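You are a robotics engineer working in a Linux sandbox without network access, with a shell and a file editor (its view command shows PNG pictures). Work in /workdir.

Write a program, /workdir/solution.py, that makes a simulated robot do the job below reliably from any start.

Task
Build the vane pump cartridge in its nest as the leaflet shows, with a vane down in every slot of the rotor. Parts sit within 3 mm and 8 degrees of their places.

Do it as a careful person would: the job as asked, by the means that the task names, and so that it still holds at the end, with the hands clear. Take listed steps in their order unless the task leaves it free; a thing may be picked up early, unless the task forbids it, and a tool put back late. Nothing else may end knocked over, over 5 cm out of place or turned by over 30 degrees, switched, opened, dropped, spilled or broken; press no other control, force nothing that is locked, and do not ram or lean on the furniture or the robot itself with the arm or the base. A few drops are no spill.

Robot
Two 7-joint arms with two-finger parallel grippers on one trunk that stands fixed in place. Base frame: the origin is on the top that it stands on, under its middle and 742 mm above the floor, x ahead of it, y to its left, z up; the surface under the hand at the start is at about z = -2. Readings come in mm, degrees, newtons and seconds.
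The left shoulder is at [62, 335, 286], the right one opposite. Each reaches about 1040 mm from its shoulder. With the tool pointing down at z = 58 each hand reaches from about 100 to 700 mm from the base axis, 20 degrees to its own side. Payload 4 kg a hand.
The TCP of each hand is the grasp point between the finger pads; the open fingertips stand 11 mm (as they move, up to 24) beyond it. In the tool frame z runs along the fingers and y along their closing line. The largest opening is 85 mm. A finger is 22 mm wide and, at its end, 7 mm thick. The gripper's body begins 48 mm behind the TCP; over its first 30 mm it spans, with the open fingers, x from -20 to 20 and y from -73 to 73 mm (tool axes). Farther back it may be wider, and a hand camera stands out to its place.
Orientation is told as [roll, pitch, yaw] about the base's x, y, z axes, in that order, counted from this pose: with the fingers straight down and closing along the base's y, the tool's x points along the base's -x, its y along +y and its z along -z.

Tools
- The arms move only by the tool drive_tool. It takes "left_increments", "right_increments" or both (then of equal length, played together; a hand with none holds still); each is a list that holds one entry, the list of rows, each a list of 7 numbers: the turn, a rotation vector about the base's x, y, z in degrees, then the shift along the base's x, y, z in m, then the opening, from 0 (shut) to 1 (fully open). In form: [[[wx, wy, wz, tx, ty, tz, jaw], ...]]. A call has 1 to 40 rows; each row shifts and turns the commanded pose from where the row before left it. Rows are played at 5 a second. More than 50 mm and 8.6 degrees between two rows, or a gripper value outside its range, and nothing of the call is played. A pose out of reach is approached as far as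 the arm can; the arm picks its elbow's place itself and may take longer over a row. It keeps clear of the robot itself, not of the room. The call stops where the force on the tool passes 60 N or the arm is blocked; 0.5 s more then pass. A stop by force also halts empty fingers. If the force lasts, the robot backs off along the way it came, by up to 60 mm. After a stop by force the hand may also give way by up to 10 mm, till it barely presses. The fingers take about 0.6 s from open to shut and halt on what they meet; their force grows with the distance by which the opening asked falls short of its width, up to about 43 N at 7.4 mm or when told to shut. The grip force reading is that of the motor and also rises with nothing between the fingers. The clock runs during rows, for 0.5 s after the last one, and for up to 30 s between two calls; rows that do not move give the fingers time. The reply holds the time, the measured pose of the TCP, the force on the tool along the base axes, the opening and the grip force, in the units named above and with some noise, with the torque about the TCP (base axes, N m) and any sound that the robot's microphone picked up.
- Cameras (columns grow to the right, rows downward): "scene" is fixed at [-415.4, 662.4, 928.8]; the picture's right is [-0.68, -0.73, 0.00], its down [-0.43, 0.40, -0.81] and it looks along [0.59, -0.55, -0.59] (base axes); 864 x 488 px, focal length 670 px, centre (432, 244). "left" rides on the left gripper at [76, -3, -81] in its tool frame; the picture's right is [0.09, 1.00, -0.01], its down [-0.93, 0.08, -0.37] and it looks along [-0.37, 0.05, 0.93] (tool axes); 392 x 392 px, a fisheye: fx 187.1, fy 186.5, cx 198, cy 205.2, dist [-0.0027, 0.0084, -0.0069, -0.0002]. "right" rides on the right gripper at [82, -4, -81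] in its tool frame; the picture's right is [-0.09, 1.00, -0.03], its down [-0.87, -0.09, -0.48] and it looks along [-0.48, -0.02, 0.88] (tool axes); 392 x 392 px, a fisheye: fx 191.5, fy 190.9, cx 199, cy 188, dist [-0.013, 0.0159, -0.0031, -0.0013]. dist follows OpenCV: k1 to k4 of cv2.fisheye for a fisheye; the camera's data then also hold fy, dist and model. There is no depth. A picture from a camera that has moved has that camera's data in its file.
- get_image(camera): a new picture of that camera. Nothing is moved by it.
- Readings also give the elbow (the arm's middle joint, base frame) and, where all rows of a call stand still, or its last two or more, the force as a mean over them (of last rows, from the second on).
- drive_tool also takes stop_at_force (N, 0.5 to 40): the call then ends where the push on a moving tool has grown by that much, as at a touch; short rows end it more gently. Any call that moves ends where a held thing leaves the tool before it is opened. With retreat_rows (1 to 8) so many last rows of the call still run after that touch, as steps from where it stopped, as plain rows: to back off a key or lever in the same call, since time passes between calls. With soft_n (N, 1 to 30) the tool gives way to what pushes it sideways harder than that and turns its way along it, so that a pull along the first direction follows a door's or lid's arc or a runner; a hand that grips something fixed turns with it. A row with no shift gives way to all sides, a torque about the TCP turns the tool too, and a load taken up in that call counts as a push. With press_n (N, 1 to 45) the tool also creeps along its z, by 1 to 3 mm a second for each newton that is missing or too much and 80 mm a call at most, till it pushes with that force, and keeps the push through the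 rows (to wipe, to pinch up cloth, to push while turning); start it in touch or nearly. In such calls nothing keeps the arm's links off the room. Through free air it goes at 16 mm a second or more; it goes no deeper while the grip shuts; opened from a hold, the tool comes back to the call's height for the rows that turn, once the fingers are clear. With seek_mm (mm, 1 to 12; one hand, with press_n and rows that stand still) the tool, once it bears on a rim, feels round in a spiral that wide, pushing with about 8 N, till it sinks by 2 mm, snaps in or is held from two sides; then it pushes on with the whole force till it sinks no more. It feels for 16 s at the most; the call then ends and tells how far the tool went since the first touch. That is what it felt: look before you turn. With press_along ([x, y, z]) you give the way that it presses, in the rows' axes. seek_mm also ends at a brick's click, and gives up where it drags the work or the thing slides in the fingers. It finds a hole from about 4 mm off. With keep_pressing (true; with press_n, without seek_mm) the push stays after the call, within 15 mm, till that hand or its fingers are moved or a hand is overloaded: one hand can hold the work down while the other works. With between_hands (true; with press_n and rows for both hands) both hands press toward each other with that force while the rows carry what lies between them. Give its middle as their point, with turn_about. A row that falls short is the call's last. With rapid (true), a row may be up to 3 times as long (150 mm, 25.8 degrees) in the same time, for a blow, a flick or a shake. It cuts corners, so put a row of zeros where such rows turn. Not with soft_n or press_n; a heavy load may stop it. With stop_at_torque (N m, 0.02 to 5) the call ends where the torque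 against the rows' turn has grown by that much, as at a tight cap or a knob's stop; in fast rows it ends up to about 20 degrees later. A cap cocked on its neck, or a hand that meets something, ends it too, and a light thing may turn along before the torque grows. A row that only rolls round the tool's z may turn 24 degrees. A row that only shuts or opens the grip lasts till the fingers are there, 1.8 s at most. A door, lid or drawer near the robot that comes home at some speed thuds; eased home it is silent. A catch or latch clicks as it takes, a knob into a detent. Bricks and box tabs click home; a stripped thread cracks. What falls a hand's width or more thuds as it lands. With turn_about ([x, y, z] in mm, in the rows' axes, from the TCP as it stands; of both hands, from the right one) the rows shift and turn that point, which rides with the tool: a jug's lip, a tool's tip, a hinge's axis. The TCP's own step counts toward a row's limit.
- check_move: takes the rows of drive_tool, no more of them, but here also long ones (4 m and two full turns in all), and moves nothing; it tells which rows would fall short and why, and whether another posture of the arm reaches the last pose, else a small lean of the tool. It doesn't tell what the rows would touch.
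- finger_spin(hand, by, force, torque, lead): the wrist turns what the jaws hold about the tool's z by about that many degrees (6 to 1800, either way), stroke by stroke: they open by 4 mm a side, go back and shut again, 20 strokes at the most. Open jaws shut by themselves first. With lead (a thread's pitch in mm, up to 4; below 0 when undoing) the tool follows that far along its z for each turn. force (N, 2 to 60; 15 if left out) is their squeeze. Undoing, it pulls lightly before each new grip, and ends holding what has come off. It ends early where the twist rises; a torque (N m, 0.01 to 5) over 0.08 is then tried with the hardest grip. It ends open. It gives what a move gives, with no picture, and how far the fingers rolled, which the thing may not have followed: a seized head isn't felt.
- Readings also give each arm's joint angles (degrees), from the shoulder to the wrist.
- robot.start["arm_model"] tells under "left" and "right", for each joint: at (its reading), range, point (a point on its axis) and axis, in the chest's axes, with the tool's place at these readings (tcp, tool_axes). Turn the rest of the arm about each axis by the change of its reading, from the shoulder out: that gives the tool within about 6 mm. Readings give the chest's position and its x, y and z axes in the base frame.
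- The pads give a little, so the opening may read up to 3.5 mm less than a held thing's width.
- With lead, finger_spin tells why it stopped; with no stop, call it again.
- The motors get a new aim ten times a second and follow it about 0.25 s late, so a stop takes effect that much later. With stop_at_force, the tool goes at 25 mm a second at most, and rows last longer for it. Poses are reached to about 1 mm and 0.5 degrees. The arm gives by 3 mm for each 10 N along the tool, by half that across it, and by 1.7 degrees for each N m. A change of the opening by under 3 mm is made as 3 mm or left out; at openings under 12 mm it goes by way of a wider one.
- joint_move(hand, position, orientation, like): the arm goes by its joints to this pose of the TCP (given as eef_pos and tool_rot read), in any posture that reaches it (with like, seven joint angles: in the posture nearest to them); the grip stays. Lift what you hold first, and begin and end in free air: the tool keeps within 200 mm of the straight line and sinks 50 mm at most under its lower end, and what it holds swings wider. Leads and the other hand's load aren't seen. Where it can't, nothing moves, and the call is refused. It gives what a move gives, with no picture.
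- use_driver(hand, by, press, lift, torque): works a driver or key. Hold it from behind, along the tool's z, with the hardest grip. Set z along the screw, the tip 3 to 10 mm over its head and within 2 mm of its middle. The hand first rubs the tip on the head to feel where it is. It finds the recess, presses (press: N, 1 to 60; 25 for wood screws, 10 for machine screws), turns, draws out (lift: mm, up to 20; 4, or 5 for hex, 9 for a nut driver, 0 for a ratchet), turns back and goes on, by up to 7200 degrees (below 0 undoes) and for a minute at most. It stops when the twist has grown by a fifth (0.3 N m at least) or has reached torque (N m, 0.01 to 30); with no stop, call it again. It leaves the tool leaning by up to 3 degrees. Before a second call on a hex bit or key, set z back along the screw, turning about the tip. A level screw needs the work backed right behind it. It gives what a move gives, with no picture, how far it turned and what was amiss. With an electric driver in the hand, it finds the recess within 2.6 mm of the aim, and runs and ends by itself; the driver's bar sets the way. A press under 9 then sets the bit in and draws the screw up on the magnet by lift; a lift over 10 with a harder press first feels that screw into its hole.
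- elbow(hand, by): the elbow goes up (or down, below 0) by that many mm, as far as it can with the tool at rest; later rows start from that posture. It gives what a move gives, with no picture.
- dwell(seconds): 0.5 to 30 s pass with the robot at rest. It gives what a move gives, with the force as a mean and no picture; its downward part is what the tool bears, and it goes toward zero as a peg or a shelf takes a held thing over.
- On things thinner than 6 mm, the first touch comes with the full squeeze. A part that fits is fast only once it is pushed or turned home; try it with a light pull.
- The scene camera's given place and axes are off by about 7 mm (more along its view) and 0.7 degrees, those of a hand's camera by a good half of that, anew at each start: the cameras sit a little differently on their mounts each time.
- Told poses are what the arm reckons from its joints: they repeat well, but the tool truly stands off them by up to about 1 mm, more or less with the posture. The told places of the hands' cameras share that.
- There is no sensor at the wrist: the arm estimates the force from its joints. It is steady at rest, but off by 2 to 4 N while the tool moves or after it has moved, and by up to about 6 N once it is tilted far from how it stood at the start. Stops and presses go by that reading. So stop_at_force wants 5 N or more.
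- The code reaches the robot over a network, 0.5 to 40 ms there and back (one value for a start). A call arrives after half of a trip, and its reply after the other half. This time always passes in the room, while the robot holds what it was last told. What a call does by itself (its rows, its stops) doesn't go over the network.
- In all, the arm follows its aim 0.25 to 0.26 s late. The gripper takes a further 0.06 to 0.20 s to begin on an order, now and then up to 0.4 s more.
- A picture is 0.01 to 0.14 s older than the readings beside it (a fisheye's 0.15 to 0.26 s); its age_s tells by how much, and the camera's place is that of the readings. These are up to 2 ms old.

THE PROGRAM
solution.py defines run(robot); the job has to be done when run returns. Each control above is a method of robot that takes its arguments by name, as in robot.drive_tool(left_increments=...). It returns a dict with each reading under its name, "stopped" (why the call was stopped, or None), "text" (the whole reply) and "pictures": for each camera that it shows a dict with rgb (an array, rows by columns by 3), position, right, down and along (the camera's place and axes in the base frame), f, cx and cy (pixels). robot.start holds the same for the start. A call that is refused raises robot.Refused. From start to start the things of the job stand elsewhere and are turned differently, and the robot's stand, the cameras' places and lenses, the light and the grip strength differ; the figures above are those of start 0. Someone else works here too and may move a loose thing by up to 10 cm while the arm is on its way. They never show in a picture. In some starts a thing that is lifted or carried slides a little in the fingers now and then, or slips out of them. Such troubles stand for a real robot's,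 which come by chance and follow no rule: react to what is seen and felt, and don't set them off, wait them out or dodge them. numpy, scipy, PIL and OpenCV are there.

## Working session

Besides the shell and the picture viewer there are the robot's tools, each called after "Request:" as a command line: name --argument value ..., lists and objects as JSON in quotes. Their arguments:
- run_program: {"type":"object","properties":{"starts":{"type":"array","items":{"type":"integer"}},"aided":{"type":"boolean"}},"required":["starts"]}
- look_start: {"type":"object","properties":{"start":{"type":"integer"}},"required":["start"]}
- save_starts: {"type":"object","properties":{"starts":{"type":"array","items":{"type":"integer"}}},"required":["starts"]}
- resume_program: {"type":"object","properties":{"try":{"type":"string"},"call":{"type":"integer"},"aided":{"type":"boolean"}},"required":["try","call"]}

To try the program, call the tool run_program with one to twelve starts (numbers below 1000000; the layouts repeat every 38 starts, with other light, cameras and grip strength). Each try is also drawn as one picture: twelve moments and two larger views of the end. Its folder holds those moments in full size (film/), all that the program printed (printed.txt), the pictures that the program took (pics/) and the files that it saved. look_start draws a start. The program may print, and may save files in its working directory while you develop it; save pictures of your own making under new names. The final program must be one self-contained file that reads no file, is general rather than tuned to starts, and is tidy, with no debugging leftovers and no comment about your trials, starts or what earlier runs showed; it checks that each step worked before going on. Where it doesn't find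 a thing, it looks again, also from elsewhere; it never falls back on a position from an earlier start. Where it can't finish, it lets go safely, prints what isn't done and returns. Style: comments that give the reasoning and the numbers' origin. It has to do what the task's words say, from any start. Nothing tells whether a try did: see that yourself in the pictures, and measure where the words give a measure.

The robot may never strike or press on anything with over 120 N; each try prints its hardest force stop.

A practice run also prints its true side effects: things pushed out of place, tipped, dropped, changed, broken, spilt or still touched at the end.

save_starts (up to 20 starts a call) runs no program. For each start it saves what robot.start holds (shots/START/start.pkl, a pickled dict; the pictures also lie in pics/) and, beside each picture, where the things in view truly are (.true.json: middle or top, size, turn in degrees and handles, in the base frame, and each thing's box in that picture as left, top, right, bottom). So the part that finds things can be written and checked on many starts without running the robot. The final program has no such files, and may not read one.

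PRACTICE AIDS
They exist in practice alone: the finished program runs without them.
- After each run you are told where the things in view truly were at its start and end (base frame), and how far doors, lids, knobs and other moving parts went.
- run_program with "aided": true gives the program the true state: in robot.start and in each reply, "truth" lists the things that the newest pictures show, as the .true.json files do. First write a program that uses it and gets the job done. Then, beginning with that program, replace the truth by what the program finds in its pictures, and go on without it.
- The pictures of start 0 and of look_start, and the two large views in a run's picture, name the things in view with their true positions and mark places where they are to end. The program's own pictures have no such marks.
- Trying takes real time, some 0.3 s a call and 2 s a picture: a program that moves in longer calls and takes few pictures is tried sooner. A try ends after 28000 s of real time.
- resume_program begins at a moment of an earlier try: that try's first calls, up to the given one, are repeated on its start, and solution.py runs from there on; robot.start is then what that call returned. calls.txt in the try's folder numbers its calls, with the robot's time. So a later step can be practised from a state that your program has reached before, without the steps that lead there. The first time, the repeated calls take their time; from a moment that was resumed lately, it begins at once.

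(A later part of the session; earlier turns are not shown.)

```bash
cd /workdir && sed -n 358,395p src/p1*.py; cat src/p4*.py src/p5*.py
```

```text
def match_scores(view, edges, start, steps, blur, mind_gripper=True):
    """The mean edge match of a model at the start pose nudged by each of the steps."""
    index = visible_samples(view, edges, start, mind_gripper)[0]
    if len(index) < 4:
        return np.zeros(len(steps))
    turns = Rotation.from_rotvec(steps[:, 3:], degrees=True).as_matrix().transpose(0, 2, 1)
    points = apply(start, edges.points[index] @ turns + steps[:, None, :3])
    along = edges.along[index] @ turns @ start[:3, :3].T
    return view.edge_match(points, along, blur).mean(-1)


def search_pose(views, edges, start, spread, blurs):
    """Narrow down on the best matching pose by sampling: (pose, mean score).

    Unlike fit_pose it is not caught by the wrong one of two close, parallel edges.
    """
    random = np.random.default_rng(0)
    middle, scatter = edges.points.mean(0), np.diag(np.square(spread, dtype=float))
    for blur in blurs:
        draws = random.multivariate_normal(np.zeros(6), scatter, 400)
        steps = draws.copy()  # turn about the middle of the edges, not about the origin
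        steps[:, :3] += middle - Rotation.from_rotvec(draws[:, 3:], degrees=True).apply(middle)
        scores = np.mean([match_scores(view, edges, start, steps, blur) for view in views], 0)
        best = np.argsort(-scores)[:24]
        start = nudged(start, steps[best[:6]].mean(0))
        scatter = np.cov(draws[best].T) + 0.05 * scatter
    return start, scores[best[:6]].mean()


def scan(views, edges, frame, xs, ys, yaws, blur, steepest=50.0):
    """Match an upright model at each place of a grid in `frame` and at each yaw.

    Edges at the model's own heights add up over the views; others smear out. A view
    counts where it looks down at most `steepest` degrees off the vertical.
    Returns the best score and the best yaw for each place.
    """
    upright = edges.along[:, 2] ** 2 > 0.5


def board_grid(low, high, scale, pitch):
    """Grid lines over a piece of the board and the table just beside it."""
    return [np.arange(max(low[k], span[0] * scale - 70), min(high[k], span[1] * scale + 70), pitch)
            for k, span in enumerate((BOARD_X, BOARD_Y))]


def is_bronze(view, place, part, scale):
    """Whether the face is much warmer in colour than what lies round it."""
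    around = heading(np.arange(0, 360, 20.0)) * part.radius
    face, beside = (warmth(view.colours(apply(place, (size * around + part.face * UP) * scale)))
                    for size in (0.87, 1.5))
    return np.median(face) > 0.35 + 0.3 * np.median(beside)


def spot_part(view, part, nest, scale):
    """Where one view suggests that a round part stands: (score, pose), the best first."""
    eye = apply(inverse(nest), view.camera[:3, 3])
    xs, ys = board_grid(eye - 1.2 * eye[2], eye + 1.2 * eye[2], scale, 1.5)
    yaws = np.arange(0, 45, 7.5) if part is ROTOR else np.arange(0, 180, 30.0)
    score, yaw = scan([view], part.edges(scale), nest, xs, ys, yaws, 0.7)
    found = []
    for row, column in peaks(score, 21, 5, 0.13):  # bare board and table stay under 0.1
        place = nest @ flat_pose((xs[column], ys[row], 0), yaw[row, column])
        if np.hypot(xs[column], ys[row]) > RADIUS and is_bronze(view, place, part, scale) == part.bronze:
            found.append((score[row, column], place))
    return found


def measure_part(views, part, guess, heights, scale):
    """A round part's pose from close views, the first from above: (pose, share of edges found).

    It lies at about one of the heights, maybe tilted.
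    """
    edges, span = part.edges(scale), np.arange(-60.0, 61)
    near = length(grid(span, span)) < 28
    starts = []
    for z in heights:
        frame = flat_pose((*guess[:2], z))
        score, yaw = scan(views[:1], edges, frame, span, span, np.arange(12) * part.symmetry / 12, 1.0)
        row, column = np.unravel_index((score * near).argmax(), score.shape)
        starts.append((score[row, column], frame @ flat_pose((span[column], span[row], 0), yaw[row, column])))
    place = max(starts, key=first_of)[1]
    place, _ = search_pose(views, edges, place, [1.5, 1.5, 6, 12, 12, 0], (3, 2.5, 2, 1.5, 1.2, 1, 0.7))
    place, _ = fit_pose(views, edges, place, [2, 2, 2, 3, 3, 0], (3, 2))
    steps = np.outer(np.arange(0, part.symmetry, 2.0), np.eye(6)[5])
    scores = sum(match_scores(view, edges, place, steps, 0.7) for view in views)
    fits = [fit_pose(views, edges, nudged(place, steps[k]), [3, 3, 3, 4, 4, 4], (3, 2, 1.5))
            for k, in peaks(scores, 7, 4, -np.inf)]
    return max(fits, key=last_of)


def glint(views, place, scale):
    """How much lighter a vane's top is than its face, which mirrors the ground.

    It is 0.1 or more on a vane, and about zero where edges line up by chance.
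    """
    top = np.linspace((-3.5, 0, VANE[2] / 2), (3.5, 0, VANE[2] / 2), 7)
    steps = []
    for view in views:
        side = unit(apply(inverse(place), view.camera[:3, 3]))[1]
        if abs(side) > 0.2:
            face = top + (np.sign(side) * VANE[1] / 2, 0, -4)
            light, dark = lightness(view.colours(apply(place, np.array([top, face]) * scale)))
            steps.append(np.percentile(light - dark, 30))
    return np.mean(steps) if steps else 0.0


def find_vanes(views, nest, scale, allowed, count):
    """Where several views show vanes standing: (merit, pose), the best first.

    allowed(points) tells where one may stand. A true vane's merit is over 0.12.
    """
    eyes = apply(inverse(nest), [view.camera[:3, 3] for view in views])
    xs, ys = board_grid(eyes.min(0) - 80, eyes.max(0) + 80, scale, 1.0)
    frame, edges = shifted(nest, VANE[2] / 2 * scale * UP), vane_edges(scale)
    score, yaw = scan(views, edges, frame, xs, ys, np.arange(0, 180, 15.0), 0.7)
    # The long edges of the racks and of the board leave streaks; a vane leaves a dot.
    score -= np.maximum(ndimage.grey_opening(score, (1, 19)), ndimage.grey_opening(score, (25, 1)))
    found = []
    for row, column in peaks(score * allowed(apply(frame, grid(xs, ys))), 17, count, 0.06):
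        place = frame @ flat_pose((xs[column], ys[row], 0), yaw[row, column])
        near = [view for view in views
                if unit(view.camera[:3, 3] - place[:3, 3])[2] > 0.6 and view.shows(place[:3, 3])]
        if near:
            place, _ = search_pose(near, edges, place, [1.2, 1.2, 0.6, 7, 1, 8], (1.5, 1, 0.7, 0.5, 0.5, 0.5))
            found.append((score[row, column] + 0.4 * np.clip(glint(near, place, scale), -0.1, 0.15), place))
    return sorted(found, key=first_of, reverse=True)


def measure_rotor(view, nest, scale):
    """The nest's frame, moved with the rotor, which has some play on its shaft."""
    edges = Edges.join(rotor_pieces(ROTOR_TOP), scale, PINS)
    return fit_pose([view], edges, nest, [1, 1, 0, 0, 0, 3], (3, 2, 1.5))[0]


def slot_contrast(view, rotor, angle, scale):
    """How much lighter a slot is than the rotor beside it: dark when empty, light with a vane down."""
    band = grid(np.arange(14, 18.1), (-4.2, -3.4, -0.5, 0, 0.5, 3.4, 4.2), ROTOR_TOP) * scale
    across = np.median(lightness(view.colours(apply(rotor @ flat_pose(0, angle), band))), axis=1)
    return np.median([0, across[2:5].mean() - across[:2].mean(), across[2:5].mean() - across[5:].mean()])


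# ---------------------------------------------------------------------------
# An arm with its gripper and camera
# ---------------------------------------------------------------------------

DOWN = np.diag([-1.0, 1.0, -1.0])  # the tool's axes at zero roll, pitch and yaw
WIDE = 85.0                        # the largest opening
CAMERA_OUT = 78.0                  # how far the camera stands out along the tool's x
REACH = (255.0, 728.0)             # wrist from shoulder, short of the elbow's stops
EASY_REACH = 695.0                 # so far the arm still arches well over the leaflet
WRIST_BACK = 310.0                 # from the TCP back to the wrist
WRIST_TURN = 145.0                 # the last joint's range, less a margin for the posture
PARK_HEIGHT = 360.0                # well above the leaflet


class Setback(Exception):
    """A step went wrong; it may be tried again after a fresh look."""


def hand_pose(place, yaw):
    return pose(place, turn([0, 0, yaw]) @ DOWN)


def hand_yaw(tool):
    return yaw_of(tool[:3, :3] @ DOWN)


def steps_between(start, end, pace, at_least=1):
    """Poses on the straight way to `end`, at most `pace` mm and 8.4 degrees apart."""
    shift = end[:3, 3] - start[:3, 3]
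    swing = turn_vector(end[:3, :3] @ start[:3, :3].T)
    count = int(np.ceil(max(length(shift) / pace, length(swing) / 8.4, at_least, 1)))
    return [pose(start[:3, 3] + shift * k / count, turn(swing * k / count) @ start[:3, :3])
            for k in range(1, count + 1)]


def clearance(tool, opening, points, load=0.0):
    """The least distance from the hand to the points. A load hangs so far below the fingertips.

    The boxes (pads, their backing, links, body, camera) reach up without end, so
    what is clear at a pose is clear on the way down to it.
    """
    half, tip = opening / 2, fingertip(opening)
    boxes = np.array([(-11, 11, half, half + 7, tip + load), (-11, 11, half, half + 14, tip - 6.5),
                      (-20, 20, half, half + 33, tip - 34), (-45, 45, 0, 75, -48), (0, 110, 0, 50, -60)])
    x, y, z = apply(inverse(tool), points).T[..., None]
    gaps = np.stack([np.maximum(boxes[:, 0] - x, x - boxes[:, 1]),
                     np.maximum(boxes[:, 2] - abs(y), abs(y) - boxes[:, 3]), z - boxes[:, 4]], -1)
    return (length(np.maximum(gaps, 0)) + np.minimum(gaps.max(-1), 0)).min()


class Arm:
    """`aim` is the commanded pose of the tool, `tool` the measured one."""

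    def __init__(self, robot, side):
        self.robot, self.side = robot, side
        self.shoulder = np.array([62.0, 335.0 if side == "left" else -335.0, 286.0])
        self.read(robot.start)
        self.aim, self.jaw = self.tool, WIDE
        self.told_mount = inverse(self.tool) @ camera_pose(robot.start["pictures"][side])
        self.mount = self.told_mount
        self.nest = None  # the nest's pose as this arm reckons it

    def read(self, reply):
        angles = Rotation.from_euler("xyz", reply[self.side + "_tool_rot"], degrees=True)
        self.tool = pose(reply[self.side + "_eef_pos"], angles.as_matrix() @ DOWN)
        self.opening = reply[self.side + "_opening"]
        self.elbow = np.array(reply[self.side + "_elbow"])
        self.force = np.array(reply[self.side + "_wrist_force"])  #DEV

    def bearing(self, place):
        x, y = place[:2] - self.shoulder[:2]
        return np.degrees(np.arctan2(y, x))

    def wrist_turn(self, tool):
        """The last joint's angle, roughly: zero with the camera away from the shoulder."""
        return wrap(hand_yaw(tool) - 180 - self.bearing(tool[:3, 3]))

    def wrist(self, tool):
        """From the shoulder to the wrist."""
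        return apply(tool, (0, 0, -WRIST_BACK)) - self.shoulder

    def slack(self, tool):
        """By how much (mm or degrees) a pose lies inside the arm's reach."""
        stretch = length(self.wrist(tool))
        return min(stretch - REACH[0], REACH[1] - stretch, WRIST_TURN - abs(self.wrist_turn(tool)))

    def within_reach(self, tool, farthest=REACH[1]):
        """The pose, moved toward or away from the shoulder if need be."""
        wrist = self.wrist(tool)
        limits = np.sqrt(np.maximum(np.square((REACH[0], farthest)) - wrist[2] ** 2, 180 ** 2))
        out = wrist * (1, 1, 0)
        return shifted(tool, unit(out) * np.clip(length(out), *limits) - out)

    @property
    def held_up(self):
        """How far the tool stays above its aim. The arm gives 1 mm for about 3 N."""
        return self.tool[2, 3] - self.aim[2, 3]

    def play(self, path, hold=0, **options):
        """Go through the poses, one a row. Returns why the robot stopped early, if it did."""
        # The robot rounds each row to 0.1 mm; on that grid the errors don't add up.
        path = [pose(tool[:3, 3].round(1), tool[:3, :3]) for tool in [self.aim, *path]]
        path += [path[-1]] * hold
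        for first in range(0, len(path) - 1, 40):
            leg = path[first:first + 41]
            rows = [[*turn_vector(b[:3, :3] @ a[:3, :3].T), *(b[:3, 3] - a[:3, 3]) / 1000, self.jaw / WIDE]
                    for a, b in zip(leg, leg[1:])]
            reply = self.robot.drive_tool(**{self.side + "_increments": [np.array(rows).tolist()]},
                                          **options)
            self.read(reply)
            # A stop, or a row that falls short, leaves the robot's own aim where the tool is.
            astray = length(self.tool[:3, 3] - leg[-1][:3, 3]) > 15
            if reply["stopped"] or astray:
                self.aim = self.tool
                return reply["stopped"] or "out of reach"
            self.aim = leg[-1]
        return None

    def move(self, *targets, pace=40.0, hold=0):
        """Go straight through free air to each target in turn."""
        path = [self.aim]
        for target in targets:
            path += steps_between(path[-1], target, pace)
        stopped = self.play(path[1:], hold)
        if stopped:
            raise Setback(f"the {self.side} arm was stopped: {stopped}")

    def way(self, target, height):
        """Poses that lead to the target by way of at least this height.

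        The way bends to stay in reach, and the wrist turns through its middle.
        """
        start, end = (shifted(tool, max(0, height - tool[2, 3]) * UP) for tool in (self.aim, target))
        swing = (self.wrist_turn(end) - self.wrist_turn(start)
                 + wrap(self.bearing(end[:3, 3]) - self.bearing(start[:3, 3])))
        unswung = pose(end[:3, 3], turn(-swing * UP) @ end[:3, :3])
        across = steps_between(start, unswung, 36, at_least=abs(swing) / 7.5)
        across = [pose(tool[:3, 3], turn(swing * (k + 1) / len(across) * UP) @ tool[:3, :3])
                  for k, tool in enumerate(across)]
        poses = steps_between(self.aim, start, 36) + across + steps_between(end, target, 36)
        return [self.within_reach(tool) for tool in poses]

    def rise(self, by):
        self.move(shifted(self.aim, by * UP), pace=10)

    def set_jaw(self, opening):
        self.jaw = opening
        self.play([], hold=1)

    def holds(self, width):
        """The pads give, so a thing reads up to 3.5 mm thinner than it is."""
        return self.jaw == 0 and max(width - 4, 0.4) < self.opening < width + 4

    def raise_elbow(self):
        """Left to itself the elbow sinks to one side, toward the leaflet's top."""
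        line_of_arm = unit(self.wrist(self.tool))
        aside = (self.elbow - self.shoulder) @ unit(np.cross(UP, line_of_arm))
        if self.elbow[2] < 500 and abs(aside) > 45:
            self.read(self.robot.elbow(hand=self.side, by=150))
            note('elbow', self.elbow, aside, (inverse(self.aim) @ self.tool)[:3, 3])

    def park(self):
        """Go up and in front of the own shoulder, elbow up and the wrist mid-range."""
        bearing = 15 * np.sign(self.shoulder[1])
        home = hand_pose(self.shoulder * (1, 1, 0) + 330 * heading(bearing) + PARK_HEIGHT * UP,
                         180 + bearing)
        above = shifted(self.aim, (PARK_HEIGHT - self.aim[2, 3]) * UP)
        self.move(*self.way(above if self.nest is None else home, PARK_HEIGHT))
        self.read(self.robot.joint_move(hand=self.side, position=home[:3, 3].tolist(),
                                        orientation=[0, 0, hand_yaw(home)],
                                        like=[-15, 15, 0, 85, 0, 80, 0]))
        self.aim = home

    def look(self):
        return View(self.robot.get_image(camera=self.side)["pictures"][self.side], self)
```

```bash
cd /workdir && cat src/p6*.py src/p7*.py
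```

```text
# ---------------------------------------------------------------------------
# The bench: what stands where, and how the arms get round it and look at it
# ---------------------------------------------------------------------------

def outline(half, z, pitch=4.0):
    """Points along the rim of a rectangle, and a few inside it."""
    xs, ys = (np.linspace(-h, h, int(2 * h / pitch) + 2) for h in half)
    return np.concatenate([grid(xs, ys[[0, len(ys) // 2, -1]], z).reshape(-1, 3),
                           grid(xs[[0, -1]], ys, z).reshape(-1, 3)])


def circle(radius, z):
    return radius * heading(np.arange(0, 360, 7.5)) + z * UP


def vane_corners(scale):
    return np.array(list(itertools.product((-1, 0, 1), (-1, 1), (-1, 0, 1)))) * VANE * scale / 2


def pin_points():
    """Points on the tops of the shaft, the dowels and the rotor and ring, for a kit of scale 1."""
    dowels = [circle(DOWEL_RADIUS, DOWEL_TOP)[::6] + (x, 0, 0) for x in (-DOWEL_AT, DOWEL_AT)]
    faces = [circle(radius, ROTOR_TOP) for radius in (9, 16, 23, RADIUS)]
    return np.concatenate([circle(SHAFT_RADIUS, SHAFT_TOP)[::3]] + dowels + faces)


class Bench:
    """Only one arm is over the board at a time; the other one is parked."""

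    def __init__(self, robot):
        self.robot = robot
        self.arms = [Arm(robot, side) for side in ("left", "right")]
        self.arm = None
        self.load = None              # what that arm holds
        self.nest, self.scale = None, 1.0
        self.lying = {}               # the poses of the loose round parts, as last seen
        self.vanes = []               # likewise of the loose vanes, the next one to take first
        self.mirages = []             # places where a vane seemed to stand but could not be had
        self.empty = list(range(8))   # the rotor's empty slots
        self.surveys = 0
        self.setbacks = 0

    def on_board(self, x, y, z=0.0):
        return apply(self.nest, np.multiply((x, y, z), self.scale))

    def obstacles(self, but=None):
        """Points on all that stands on or by the board, but for the thing at this pose."""
        fixed = [outline(NEST_HALF, NEST_TOP), circle(RADIUS, DOWEL_TOP + 2), circle(HUB_RADIUS, PUMP_TOP)]
        fixed += [circle(4.6, 15)[::6] + (x, y, 0) for x, y in BOLTS]
        fixed += [outline(RACK_HALF, RACK_TOP) + (x, y, 0) for x, y in RACKS]
        if not self.surveys:  # vanes may stand anywhere in or beside the racks
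            fixed += [outline(np.add(RACK_HALF, 16), VANE[2]) + (x, y, 0) for x, y in RACKS]
        # The leaflet stands at least 60 mm beyond the parts, and leans away by 35 degrees.
        foot = max([140] + [apply(inverse(self.nest), place[:3, 3])[1] + 60 for place in self.lying.values()])
        leaflet = [grid(np.arange(-450, 350, 20), [foot + 0.7 * z], z - 12)[0] for z in range(0, 281, 20)]
        points = [apply(self.nest, np.concatenate([np.concatenate(fixed) * self.scale] + leaflet))]
        points += [apply(place, circle(part.radius, PART_HEIGHT) * self.scale)
                   for part, place in self.lying.items() if place is not but]
        points += [apply(place, vane_corners(self.scale)) for place in self.vanes if place is not but]
        return np.concatenate(points)

    def use(self, arm):
        if self.arm not in (arm, None):
            self.arm.park()
        self.arm = arm
        if arm.nest is not None:
            self.nest, self.scale = arm.nest, arm.scale

    def go(self, target, hold=2):
        """Travel to the target, high enough for the hand and its load to pass over everything."""
        arm, points = self.arm, self.obstacles()
        arm.raise_elbow()
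        below = self.load.below if self.load else fingertip(min(arm.opening, arm.jaw))
        height = max(self.nest[2, 3] + 36 + below, arm.aim[2, 3], target[2, 3])
        for tool in arm.way(target, height):
            near = length(points[:, :2] - tool[:2, 3]) < 85
            height = max(height, points[near, 2].max(initial=0) + 8 + below)
        arm.move(*arm.way(target, height), hold=hold)

    def vantage(self, arm, tool):
        """The nearest pose that is in easy reach and keeps the open hand off everything."""
        points = self.obstacles()
        for rise in range(0, 300, 5):
            raised = arm.within_reach(shifted(tool, rise * UP), EASY_REACH)
            if clearance(raised, WIDE, points) > 10:
                break
        return raised

    def look_from(self, tool):
        """A view from about this pose; after each setback from a slightly different one."""
        if self.setbacks:
            tool = shifted(tool, 8 * heading(137.5 * self.setbacks))
        self.arm.jaw = WIDE
        self.go(self.vantage(self.arm, tool))
        return self.arm.look()

    def overhead(self, point, height, change_arm):
        """Choose the arm and the pose that put a camera over the point, the TCP so high over the board."""
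        options = []
        for arm in self.arms if change_arm else [self.arm]:
            for yaw in hand_yaw(arm.aim) + np.arange(0, 360, 30):
                place = (*point[:2], self.nest[2, 3] + height) + CAMERA_OUT * heading(yaw)
                tool = self.vantage(arm, hand_pose(place, yaw))
                turned = arm.wrist_turn(tool)
                cost = (length(tool[:3, 3] - place) + 0.08 * abs(turned - arm.wrist_turn(arm.aim))
                        + 0.04 * abs(turned) + 45 * (arm is not self.arm))
                if abs(turned) < WRIST_TURN - 20:
                    options.append((cost, arm, tool))
        _, arm, tool = min(options, key=first_of)
        self.use(arm)
        return tool

    def look_down(self, point, height, change_arm=True):
        return self.look_from(self.overhead(point, height, change_arm))

    def look_aslant(self, tool, steps):
        """A view from the first of these steps (x, y in the tool's axes) that there is room for."""
        tools = [nudged(tool, (x, y, 0, 0, 0, 0)) for x, y in steps]
        misses = [length((self.vantage(self.arm, moved) - moved)[:3, 3]) // 15 for moved in tools]
        return self.look_from(tools[np.argmin(misses)])

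    def look_twice(self, point, height, change_arm=True):
        """A view from above and one from the side, which together tell heights."""
        above = self.look_down(point, height, change_arm)
        return [above, self.look_aslant(self.arm.aim, ((65, 0), (0, 65), (0, -65), (-65, 0)))]


def find_nest(bench):
    """Park the arms and find the nest roughly, in the first pictures or else from farther out."""
    def views():
        cameras = {"scene": None, **{arm.side: arm for arm in bench.arms}}
        yield [View(picture, cameras[name]) for name, picture in bench.robot.start["pictures"].items()]
        yield [View(bench.robot.get_image(camera="scene")["pictures"]["scene"])]
        for (out, bearing), arm in itertools.product(((330, -45), (560, -25), (560, 20)), bench.arms):
            bearing *= np.sign(arm.shoulder[1])
            place = arm.shoulder * (1, 1, 0) + out * heading(bearing) + PARK_HEIGHT * UP
            bench.use(arm)
            arm.move(*arm.way(hand_pose(place, 180 + bearing), PARK_HEIGHT), hold=2)
            yield [arm.look()]

    for arm in bench.arms:
        arm.park()
    found = []
    for batch in views():
        found += map(spot_nest, batch)
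        score, bench.nest, bench.scale = max(found, key=first_of)
        note('nest', score, show(bench.nest))
        if score > 0.85:  # other things in the room score up to about 0.8
            break
    return score > 0.6


def measure_nest(bench, arm):
    """Let the arm measure the bare nest, and with it its own camera."""
    bench.use(arm)
    yaw, views = 180 + arm.bearing(bench.nest[:3, 3]) + wrap(25 * bench.setbacks, 90), []
    for back, aside, arm.jaw in ((0, 0, WIDE), (60, 0, WIDE), (0, 60, WIDE), (-60, 0, WIDE / 2), (0, -60, 0)):
        place = apply(flat_pose(bench.nest[:3, 3], yaw), (CAMERA_OUT + back, aside, 102))
        arm.move(*arm.way(hand_pose(place, yaw), max(arm.aim[2, 3], place[2])), hold=3)
        views.append(arm.look())
    arm.jaw = WIDE
    seat_camera(arm, views)
    score, nest, scale = spot_nest(views[0])
    nest, scale, share = calibrate(arm, views, nest, scale) if score > 0.5 else (None, None, 0)
    note('calibrated', arm.side, score, share, nest[:3, 3], yaw_of(nest), scale * 100)
    if share < 0.7:
        raise Setback(f"the {arm.side} camera does not make out the nest")
    bench.nest, bench.scale = arm.nest, arm.scale = nest, scale
    return True


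# ---------------------------------------------------------------------------
# Picking up, lowering and letting go
# ---------------------------------------------------------------------------

# held: the thing's pose in the tool's frame; seat: where it goes, in the nest's frame;
# part: None for a vane; below: how far it hangs under the TCP.
Grip = namedtuple("Grip", "arm held opening seat")
Load = namedtuple("Load", "part held width below")

HOVER = 45.0                   # the straight way down to a grip or a seat
LEANS = (0, 10, -10, 20, -20)  # about the closing line; each 10 degrees bring the wrist 54 mm nearer


def fingertips_at(point, yaw, lean, opening):
    """The tool's pose that puts the middle of the fingertips at the point."""
    return nudged(hand_pose(point, yaw), (0, 0, 0, 0, lean, 0)) @ pose(-fingertip(opening) * UP)


def choose_grip(bench, place, options, openings, points):
    """The best of the options (cost, held, seats), with the opening and the arm for it.

    Room for the fingers counts most, then room to the ends of the arm's reach.
    """
    def slack(arm, tool):
        return min(arm.slack(tool), arm.slack(shifted(tool, 30 * UP)))

    points = points[length(points - place[:3, 3]) < 300]
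    grips = []
    for cost, held, seats in options:
        tool = place @ inverse(held)
        room, opening = max((min(clearance(tool, opening, points), 6) - 0.02 * opening, opening)
                            for opening in openings)
        for arm, seat in itertools.product(bench.arms, seats):
            slacks = np.array([slack(arm, tool), slack(arm, bench.nest @ seat @ inverse(held))])
            swing = abs(arm.wrist_turn(tool) - arm.wrist_turn(arm.aim)) if arm is bench.arm else 500
            if slacks.min() > 0:
                total = (cost - 4 * room - 20 * min(room - 1, 0) + 0.012 * swing
                         + (np.maximum(70 - slacks, 0) ** 2).sum() / 400)
                grips.append((total, room, Grip(arm, held, opening, seat)))
    if not grips:
        raise Setback("no arm reaches it")
    _, room, grip = min(grips, key=first_of)
    note('grip', grip.arm.side, 'room', room, 'open', grip.opening, 'lean', tilt_of(inverse(grip.held) @ pose(axes=DOWN)), grip.held[:3, 3])
    return grip


def pick(bench, place, grip, width):
    """Close the fingers on the thing; returns its pose in the tool's frame."""
    arm, tool = bench.arm, place @ inverse(grip.held)
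    arm.jaw = grip.opening
    bench.go(nudged(tool, (0, 0, -22, 0, 0, 0)), hold=4)
    if arm.play(steps_between(arm.aim, tool, 5), stop_at_force=12) or arm.held_up > 2.5:
        arm.rise(30)
        raise Setback("the fingers met something on their way down")
    arm.set_jaw(0)
    note('picked', arm.opening, width, (inverse(tool) @ arm.tool)[:3, 3], arm.force)
    if not arm.holds(width):
        arm.set_jaw(grip.opening)
        arm.rise(30)
        raise Setback("the fingers did not close on it")
    # The fingers centre it along their closing line; otherwise it stays where it stood.
    return shifted(grip.held, (apply(inverse(arm.tool), place[:3, 3]) - grip.held[:3, 3]) * (1, 0, 1))


def lower(arm, seat, held, height, lowest, strokes):
    """Lower the held thing from `height` to `lowest` over its seat, feeling round when held up.

    The arm serves as a spring: an aim 2 mm under the tool presses with about 6 N.
    A stroke is a list of (x, y, yaw) in the seat's axes. Returns the height reached.
    """
    def at(x=0.0, y=0.0, yaw=0.0):
        return seat @ flat_pose((x, y, height), yaw) @ inverse(held)

    arm.move(at(), pace=5)
    while height + arm.held_up > lowest + 1:
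        if arm.held_up < 1.6:
            height = max(height - 2, min(height - 1, lowest))
            arm.move(at())
            note('  h', height, (inverse(at()) @ arm.tool)[:3, 3], arm.force)
            continue
        height += arm.held_up - 2
        for stroke in strokes:
            arm.move(*(at(*step) for step in stroke))
            note('    w', np.array(stroke[-1]), (inverse(at()) @ arm.tool)[:3, 3], arm.force)
            if arm.held_up < 0.9:
                seat = flat_pose((*(arm.tool @ held)[:2, 3], seat[2, 3]), yaw_of(seat) + stroke[-1][2])
                break
        else:
            break
    return height + arm.held_up


def let_go(bench):
    """Open the fingers a little and draw them up; returns where the load was left."""
    arm, load = bench.arm, bench.load
    place = arm.tool @ load.held
    if arm.held_up > 1:  # else the arm springs down as the fingers open
        arm.rise(arm.held_up - 0.5)
    arm.set_jaw(load.width + 9.5)
    bench.load = None
    arm.move(nudged(arm.aim, (0, 0, -24, 0, 0, 0)), pace=10)
    return place


def set_down(bench):
    """Stand the load on a free spot of the board near the nest; returns its pose."""
    arm, load = bench.arm, bench.load
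    arm.rise(max(0, bench.on_board(0, 0, PUMP_TOP)[2] + load.below - arm.aim[2, 3]))
    spots = apply(bench.nest, grid(np.arange(-240, 41, 20), np.arange(-120, 41, 20)) * bench.scale).reshape(-1, 3)
    offset = (arm.aim - arm.aim @ load.held)[:3, 3] * (1, 1, 0) + load.below * UP
    tools = [pose(spot + offset, arm.aim[:3, :3]) for spot in spots]
    slacks = np.array([arm.slack(tool) for tool in tools])
    taken = bench.obstacles()
    for _ in range(3):
        room = length(spots[:, None, :2] - taken[:, :2]).min(1)
        best = np.argmax(np.minimum(room, 55) + np.minimum(slacks, 30) - 0.05 * length(spots - bench.nest[:3, 3]))
        bench.go(shifted(tools[best], 36 * UP), hold=0)
        arm.play(steps_between(arm.aim, shifted(tools[best], -6 * UP), 2), stop_at_force=7)
        note('set down', arm.tool[2, 3] - tools[best][2, 3], arm.force)
        if arm.tool[2, 3] < tools[best][2, 3] + 10:
            break
        taken = np.vstack([taken, spots[best]])
    return let_go(bench)


def free_hand(bench):
    """Put down what is left in the hand after a setback, and note where it is."""
    arm, load = bench.arm, bench.load
    if load is None:
        return
    arm.set_jaw(0)
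    place = set_down(bench) if arm.holds(load.width) else arm.tool @ load.held
    bench.load = None
    if load.part:
        bench.lying[load.part] = place
    else:
        bench.vanes.insert(0, place)
```

```bash
cd /workdir && cat src/p8*.py src/p9*.py src/pa*.py
```

```text
# ---------------------------------------------------------------------------
# The round parts
# ---------------------------------------------------------------------------

def note_parts(bench, view, part):
    """Note where a view shows this part and the later ones; returns the places suggested for it."""
    parts = PARTS[PARTS.index(part):]
    found = [spot_part(view, other, bench.nest, bench.scale) for other in parts]
    note('spot', [[(round(float(a), 2), b[:2, 3].astype(int).tolist()) for a, b in f] for f in found])
    for other, places in zip(parts, found):
        if places and (other not in bench.lying or places[0][0] > 0.2):
            bench.lying[other] = places[0][1]
    return [place for _, place in found[0]]


def find_part(bench, part):
    """Search the board for the part and measure it from close by: (pose, views)."""
    def guesses():
        if part in bench.lying:
            yield bench.lying.pop(part)
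        for x, y in ((-170, 0), (0, 30), (190, 30), (190, -120), (0, -120), (-220, -120), (-260, 60)):
            yield from note_parts(bench, bench.look_down(bench.on_board(x, y), 160), part)[:2]
        yield bench.nest

    for guess in guesses():
        by_nest = length((guess - bench.nest)[:2, 3]) < 60  # there it may have come to rest on the pins
        heights = np.arange(0, SHAFT_TOP + 1, 8) if by_nest else np.array([0, -BOARD_THICK])
        views = bench.look_twice(guess[:3, 3], 110 if by_nest else 80)
        note_parts(bench, views[0], part)
        place, share = measure_part(views, part, guess[:3, 3], bench.nest[2, 3] + heights * bench.scale,
                                    bench.scale)
        note('measured', part.name, show(place), share)
        if share > 0.7 and is_bronze(views[0], place, part, bench.scale) == part.bronze:
            return place, views
    raise Setback(f"the {part.name} is nowhere to be seen")


def level(place):
    """A part that stands within the error of measurement of upright, stands upright."""
    if tilt_of(place) > 4:
        return place
    return flat_pose(apply(place, 20 * UP) - 20 * UP, yaw_of(place))


def part_grip(bench, part, place):
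    width, options = part.width * bench.scale, []
    for yaw, lean in itertools.product(np.arange(0, 360, 15.0), LEANS):
        # The fingertips' lower corners stay at the same depth, however the hand leans.
        z = (PART_HEIGHT - part.depth) * bench.scale + 11 * np.sin(np.radians(abs(lean)))
        # With the rotor, the fingers have to come down clear of the dowels.
        seats = [flat_pose(part.seat * bench.scale * UP, turned) for turned in range(0, 360, part.symmetry)
                 if part is not ROTOR or abs(wrap(yaw + turned, 180)) <= 45]
        # The camera sees the holes best between the fingers.
        cost = 0.06 * abs(wrap(yaw, part.symmetry)) + 0.4 * abs(lean)
        options.append((cost, inverse(fingertips_at(z * UP, yaw, lean, width)), seats))
    rim = apply(place, circle(part.width / 2, PART_HEIGHT) * bench.scale)
    return choose_grip(bench, place, options, (width + 7, width + 14), np.vstack([bench.obstacles(but=place), rim]))


def take_part(bench, part):
    """Find the part, make sure of it once more from right above, and grip it; returns its seat."""
    place, views = find_part(bench, part)
    place = bench.lying[part] = level(place)
    grip = part_grip(bench, part, place)
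    if grip.arm is not bench.arm:
        bench.use(grip.arm)
        views = [bench.look_down(place[:3, 3], 80, change_arm=False)]
    edges, width = part.edges(bench.scale), part.width * bench.scale
    views.append(bench.look_from(nudged(place @ inverse(grip.held), (0, 0, -HOVER, 0, 0, 0))))
    if fit_pose(views[-1:], edges, place, [1, 1, 0.3, 0.3, 0.3, 1], (4, 2, 1.5))[1] < 0.6:
        raise Setback(f"the {part.name} is no longer where it was")
    place = level(fit_pose(views, edges, place, [2, 2, 2, 2, 2, 2], (3, 2, 1.5))[0])
    note('relook', show(place))
    held = pick(bench, place, grip, width)
    bench.load = Load(part, held, width, inverse(held)[2, 3])
    del bench.lying[part]
    return bench.nest @ grip.seat


def put_in_part(bench, part):
    seat = take_part(bench, part)
    arm, held = bench.arm, bench.load.held
    v0 = arm.look()  #DEV
    arm.rise(25)
    bench.go(shifted(seat, (PUMP_TOP + 4 - part.seat) * bench.scale * UP) @ inverse(held))
    keep('carried', views=[v0, arm.look()], part=part, held=held, scale=bench.scale)
    # Widening half circles, with a twist to and fro for the dowels and the shaft's square.
    strokes = [[(*radius * heading(angle)[:2], radius * np.sin(np.radians(1.5 * angle)))
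                for angle in first + np.array([60.0, 120, 180])]
               for radius in (0.8, 1.6, 2.4, 3.2, 4.0) for first in (0, 180)]
    # Within 8 mm of its seat it is on all of its pins.
    if lower(arm, seat, held, (part.meets - part.seat) * bench.scale + 4, 6, strokes) > 8:
        raise Setback(f"the {part.name} does not go onto its pins")
    arm.play(steps_between(arm.aim, shifted(arm.aim, -14 * UP), 2), stop_at_force=15)
    note('pressed', (inverse(seat) @ arm.tool @ held)[:3, 3], arm.force)
    bench.lying[part] = let_go(bench)


def part_is_in(bench, part):
    """Whether the camera shows the part on its seat."""
    views = bench.look_twice(bench.nest[:3, 3], 100, change_arm=False)
    seat, edges = shifted(bench.nest, part.seat * bench.scale * UP), part.edges(bench.scale)
    edges.posts += [np.subtract(pin, (0, 0, 0, part.seat, part.seat)) * bench.scale for pin in PINS]
    place, share = fit_pose(views, edges, seat, [2, 2, 3, 1, 1, 3], (3, 2, 1.5))
    off = inverse(seat) @ place
    note('seated?', part.name, show(off), share)
    keep('seated', views=views, part=part, nest=bench.nest, scale=bench.scale)
    if share > 0.6 and length(off[:3, 3]) < 2.7 and length(turn_vector(off[:3, :3])) < 7:
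        bench.lying.pop(part, None)
        return True
    return False


# ---------------------------------------------------------------------------
# The vanes
# ---------------------------------------------------------------------------

VANE_DEPTHS = (7.0, 5.0)  # how far the fingers reach down a vane; at 5 their backs clear its neighbours
VANE_ASIDE = 3.5          # a vane sits off the pads' middle, so that they clear the shaft


def survey_vanes(bench):
    """Look for the vanes that are still needed: first by the racks, then ever farther round them."""
    margin = min(36 * bench.surveys, 144)
    rows = grid(np.arange(105 - margin, 251 + min(margin, 72), 72), np.arange(-105 - min(margin, 65), 95, 65))
    spots = [spot for k, row in enumerate(rows) for spot in row[::(-1) ** k] if spot[1] < 26 + margin]
    views = [bench.look_down(bench.on_board(*spot), 55) for spot in spots]
    bench.surveys += 1
    taken = [(bench.nest, 62)] + [(place, part.radius + 5) for part, place in bench.lying.items()]

    def allowed(points):
        return np.all([length((points - place[:3, 3])[..., :2]) > radius * bench.scale
                       for place, radius in taken], 0)

    found = [(merit * 0.6 ** sum(length(place[:3, 3] - mirage) < 6 for mirage in bench.mirages), place)
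             for merit, place in find_vanes(views, bench.nest, bench.scale, allowed, len(bench.empty) + 8)]
    found.sort(key=first_of, reverse=True)
    note('vanes', [(round(float(a), 2), apply(inverse(bench.nest), b[:3, 3])[:2].astype(int).tolist()) for a, b in found[:14]])
    keep('survey', views=views, nest=bench.nest, scale=bench.scale)
    bench.vanes = [place for merit, place in found[:len(bench.empty)] if merit > 0.1]


def slot_pose(slot, scale):
    """A seated vane's pose in the nest's frame, midway between the slot's root and the ring."""
    angle = SLOT_ANGLES[slot]
    middle = (SLOT_ROOT + bore_radius(angle)) / 2 * heading(angle) + (PLATE_TOP + VANE[2] / 2) * UP
    return flat_pose(middle * scale, angle)


def stood_up(bench, place):
    """A leaning vane's pose once the fingers have stood it up in its rack."""
    half = VANE[2] / 2 * bench.scale
    pivot = place[:3, 3] - place[:3, 2] * (place[2, 3] - bench.on_board(0, 0, RACK_TOP - 2)[2])
    middle = place[:3, 3] if tilt_of(place) < 5 else pivot
    return flat_pose((*middle[:2], bench.nest[2, 3] + half), yaw_of(place))


def fingers_clear(seat, held, depth, scale):
    """Whether the fingers can open clear of the pins, with the vane so deep in its slot."""
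    tool = shifted(seat, (PART_HEIGHT * scale - depth) * UP) @ inverse(held)
    return min(clearance(tool, opening, pin_points() * scale) for opening in (VANE[1], 12)) > 1.4


def vane_grip(bench, place, slots):
    scale, options = bench.scale, []
    for yaw, side, depth, lean in itertools.product((0, 180), (1, -1), VANE_DEPTHS, LEANS):
        tool = fingertips_at((VANE[2] / 2 * scale - depth) * UP, yaw, lean, VANE[1])
        held = inverse(shifted(tool, side * VANE_ASIDE * np.sign(tool[0, 0]) * tool[:3, 0]))
        seats = [slot_pose(slot, scale) @ flat_pose(0, 90 - 90 * side) for slot in slots]
        options.append((0.4 * abs(lean) + 3 * (VANE_DEPTHS[0] - depth), held,
                        [seat for seat in seats if fingers_clear(seat, held, 4, scale)]))
    return choose_grip(bench, place, options, (9, 13, 18, 24, 30), bench.obstacles())


def measure_vane(bench, guess, grip):
    """Look at a vane from either side and then from between the fingers; returns its pose."""
    bench.use(grip.arm)
    hover = shifted(stood_up(bench, guess) @ inverse(grip.held), 10 * UP)
    level_frame = flat_pose(0, hand_yaw(hover))
    views = [bench.look_from(shifted(hover, apply(level_frame, step)))
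             for step in ((55, 55, 0), (55, -55, 0), (0, 0, 0))]
    found = find_vanes(views, bench.nest, bench.scale,
                       lambda points: length((points - guess[:3, 3])[..., :2]) < 14, 2)
    keep('vane', views=views, guess=guess, scale=bench.scale, nest=bench.nest)
    note('vane', [(round(float(a), 2), show(inverse(guess) @ b).round(1).tolist()) for a, b in found])
    if not found or found[0][0] < 0.12:
        raise Setback("no vane stands there")
    return found[0][1]


def take_vane(bench, slots):
    """Grip the next vane in a way that suits one of the slots; returns its seat in the nest's frame."""
    grip = vane_grip(bench, stood_up(bench, bench.vanes[0]), slots)
    for _ in range(3):
        bench.vanes[0] = measure_vane(bench, bench.vanes[0], grip)
        place = stood_up(bench, bench.vanes[0])
        grip = vane_grip(bench, place, slots)
        swing = hand_yaw(place @ inverse(grip.held)) - hand_yaw(bench.arm.aim)
        if grip.arm is bench.arm and abs(wrap(swing)) < 25:
            break
    else:
        raise Setback("the vane's pose remains in doubt")
    width = VANE[1] * bench.scale
    held = pick(bench, place, grip, width)
    bench.load = Load(None, held, width, inverse(held)[2, 3] + VANE[2] / 2 * bench.scale)
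    if tilt_of(bench.vanes.pop(0)) > 9:  # it was wedged; stood up and let go, it sinks to the rack's floor
        bench.arm.set_jaw(12)
        bench.arm.set_jaw(0)
    return grip.seat


def put_in_vane(bench, _):
    if not bench.vanes:
        survey_vanes(bench)
    if not bench.vanes:
        raise Setback("no loose vane is to be seen")
    try:
        # The leaflet fills the four slots on its own side first.
        seat = take_vane(bench, [slot for slot in bench.empty if slot // 4 == bench.empty[0] // 4])
    except Setback:
        bench.mirages.append(bench.vanes.pop(0)[:3, 3])
        raise
    arm, load, scale = bench.arm, bench.load, bench.scale
    arm.rise(14)
    arm.look()  #DEV
    above = shifted(bench.nest @ seat, (SHAFT_TOP + 12 - PLATE_TOP) * scale * UP) @ inverse(load.held)
    camera_to_shaft = (bench.nest - above @ arm.mount)[:3, 3] * (1, 1, 0)
    bench.go(arm.within_reach(shifted(above, 0.85 * camera_to_shaft)))
    view = arm.look()
    rotor = measure_rotor(view, bench.nest, scale)
    note('rotor', show(inverse(bench.nest) @ rotor), 'slot', yaw_of(seat))
    keep('rotor', view=view, held=load.held, empty=list(bench.empty), scale=scale, nest=bench.nest, rotor=rotor)
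    mouth = PART_HEIGHT * scale
    bench.go(shifted(rotor @ seat, (mouth + 12) * UP) @ inverse(load.held), hold=0)
    # The fingers stop short of the dowels; from there the vane slides home by its own weight.
    depth = 4 + 0.5 * sum(fingers_clear(seat, load.held, deeper, scale) for deeper in np.arange(4.5, 9, 0.5))
    strokes = [[(x, y, 0)] for x, sway in ((0, 1.2), (0, 2), (1, 2), (-1, 2), (2, 2), (-2, 2))
               for y in (sway, 0, -sway, 0)]
    if lower(arm, rotor @ seat, load.held, mouth + 4, mouth - depth, strokes) > mouth - 0.6 * depth:
        raise Setback("the vane does not go into its slot")
    let_go(bench)


def vanes_are_in(bench, count):
    """Whether the camera shows that many vanes down in their slots."""
    view = bench.look_aslant(bench.overhead(bench.nest[:3, 3], 90, False), ((0, 65), (0, -65)))
    rotor = measure_rotor(view, bench.nest, bench.scale)
    contrasts = np.array([slot_contrast(view, rotor, angle, bench.scale) for angle in SLOT_ANGLES])
    note('slots', contrasts)
    keep('after', view=view, scale=bench.scale, nest=bench.nest)
    bench.empty = np.flatnonzero(contrasts < -0.2).tolist()
    return len(SLOT_ANGLES) - len(bench.empty) >= count


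# ---------------------------------------------------------------------------
# The job
# ---------------------------------------------------------------------------

ATTEMPTS = 8

# The leaflet's steps, after the base plate, which stands in the nest: (name, do, check, what).
STEPS = ([("the " + part.name, put_in_part, part_is_in, part) for part in (ROTOR, RING)]
         + [(f"vane {count}", put_in_vane, vanes_are_in, count) for count in range(1, 9)]
         + [("the " + COVER.name, put_in_part, part_is_in, COVER)])


def attempt(bench, action, *what):
    """Begin the action with an empty hand; returns its result, or None after a setback."""
    try:
        free_hand(bench)
        return action(bench, *what)
    except (Setback, bench.robot.Refused) as setback:
        print(f"Setback: {setback}.")
        note('SETBACK', setback)
        bench.setbacks += 1
        return None


def get_ready(bench):
    """Find the nest and let each arm that reaches it measure it; returns whether one did."""
    if not any(attempt(bench, find_nest) for _ in range(3)):
        return False
    near = [arm for arm in bench.arms if length(bench.nest[:2, 3] - arm.shoulder[:2]) < REACH[1] + 60]
    bench.arms = [arm for arm in near if any(attempt(bench, measure_nest, arm) for _ in range(3))]
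    return bool(bench.arms)


def build(bench):
    """Go through the steps in their order; returns the names of those not done."""
    done = 0
    if get_ready(bench):
        for _, put_in, is_in, what in STEPS:
            for _ in range(ATTEMPTS):
                attempt(bench, put_in, what)
                if attempt(bench, is_in, what):
                    break
            else:
                break
            done += 1
    return [step[0] for step in STEPS[done:]]


def withdraw(bench):
    if bench.arm is not None:
        bench.arm.park()
    return True


def run(robot):
    bench = Bench(robot)
    missing = build(bench)
    if not any(attempt(bench, withdraw) for _ in range(3)):
        print("The arm could not be parked.")
    print(f"Not done: {', '.join(missing)}." if missing else "The cartridge is built.")
```

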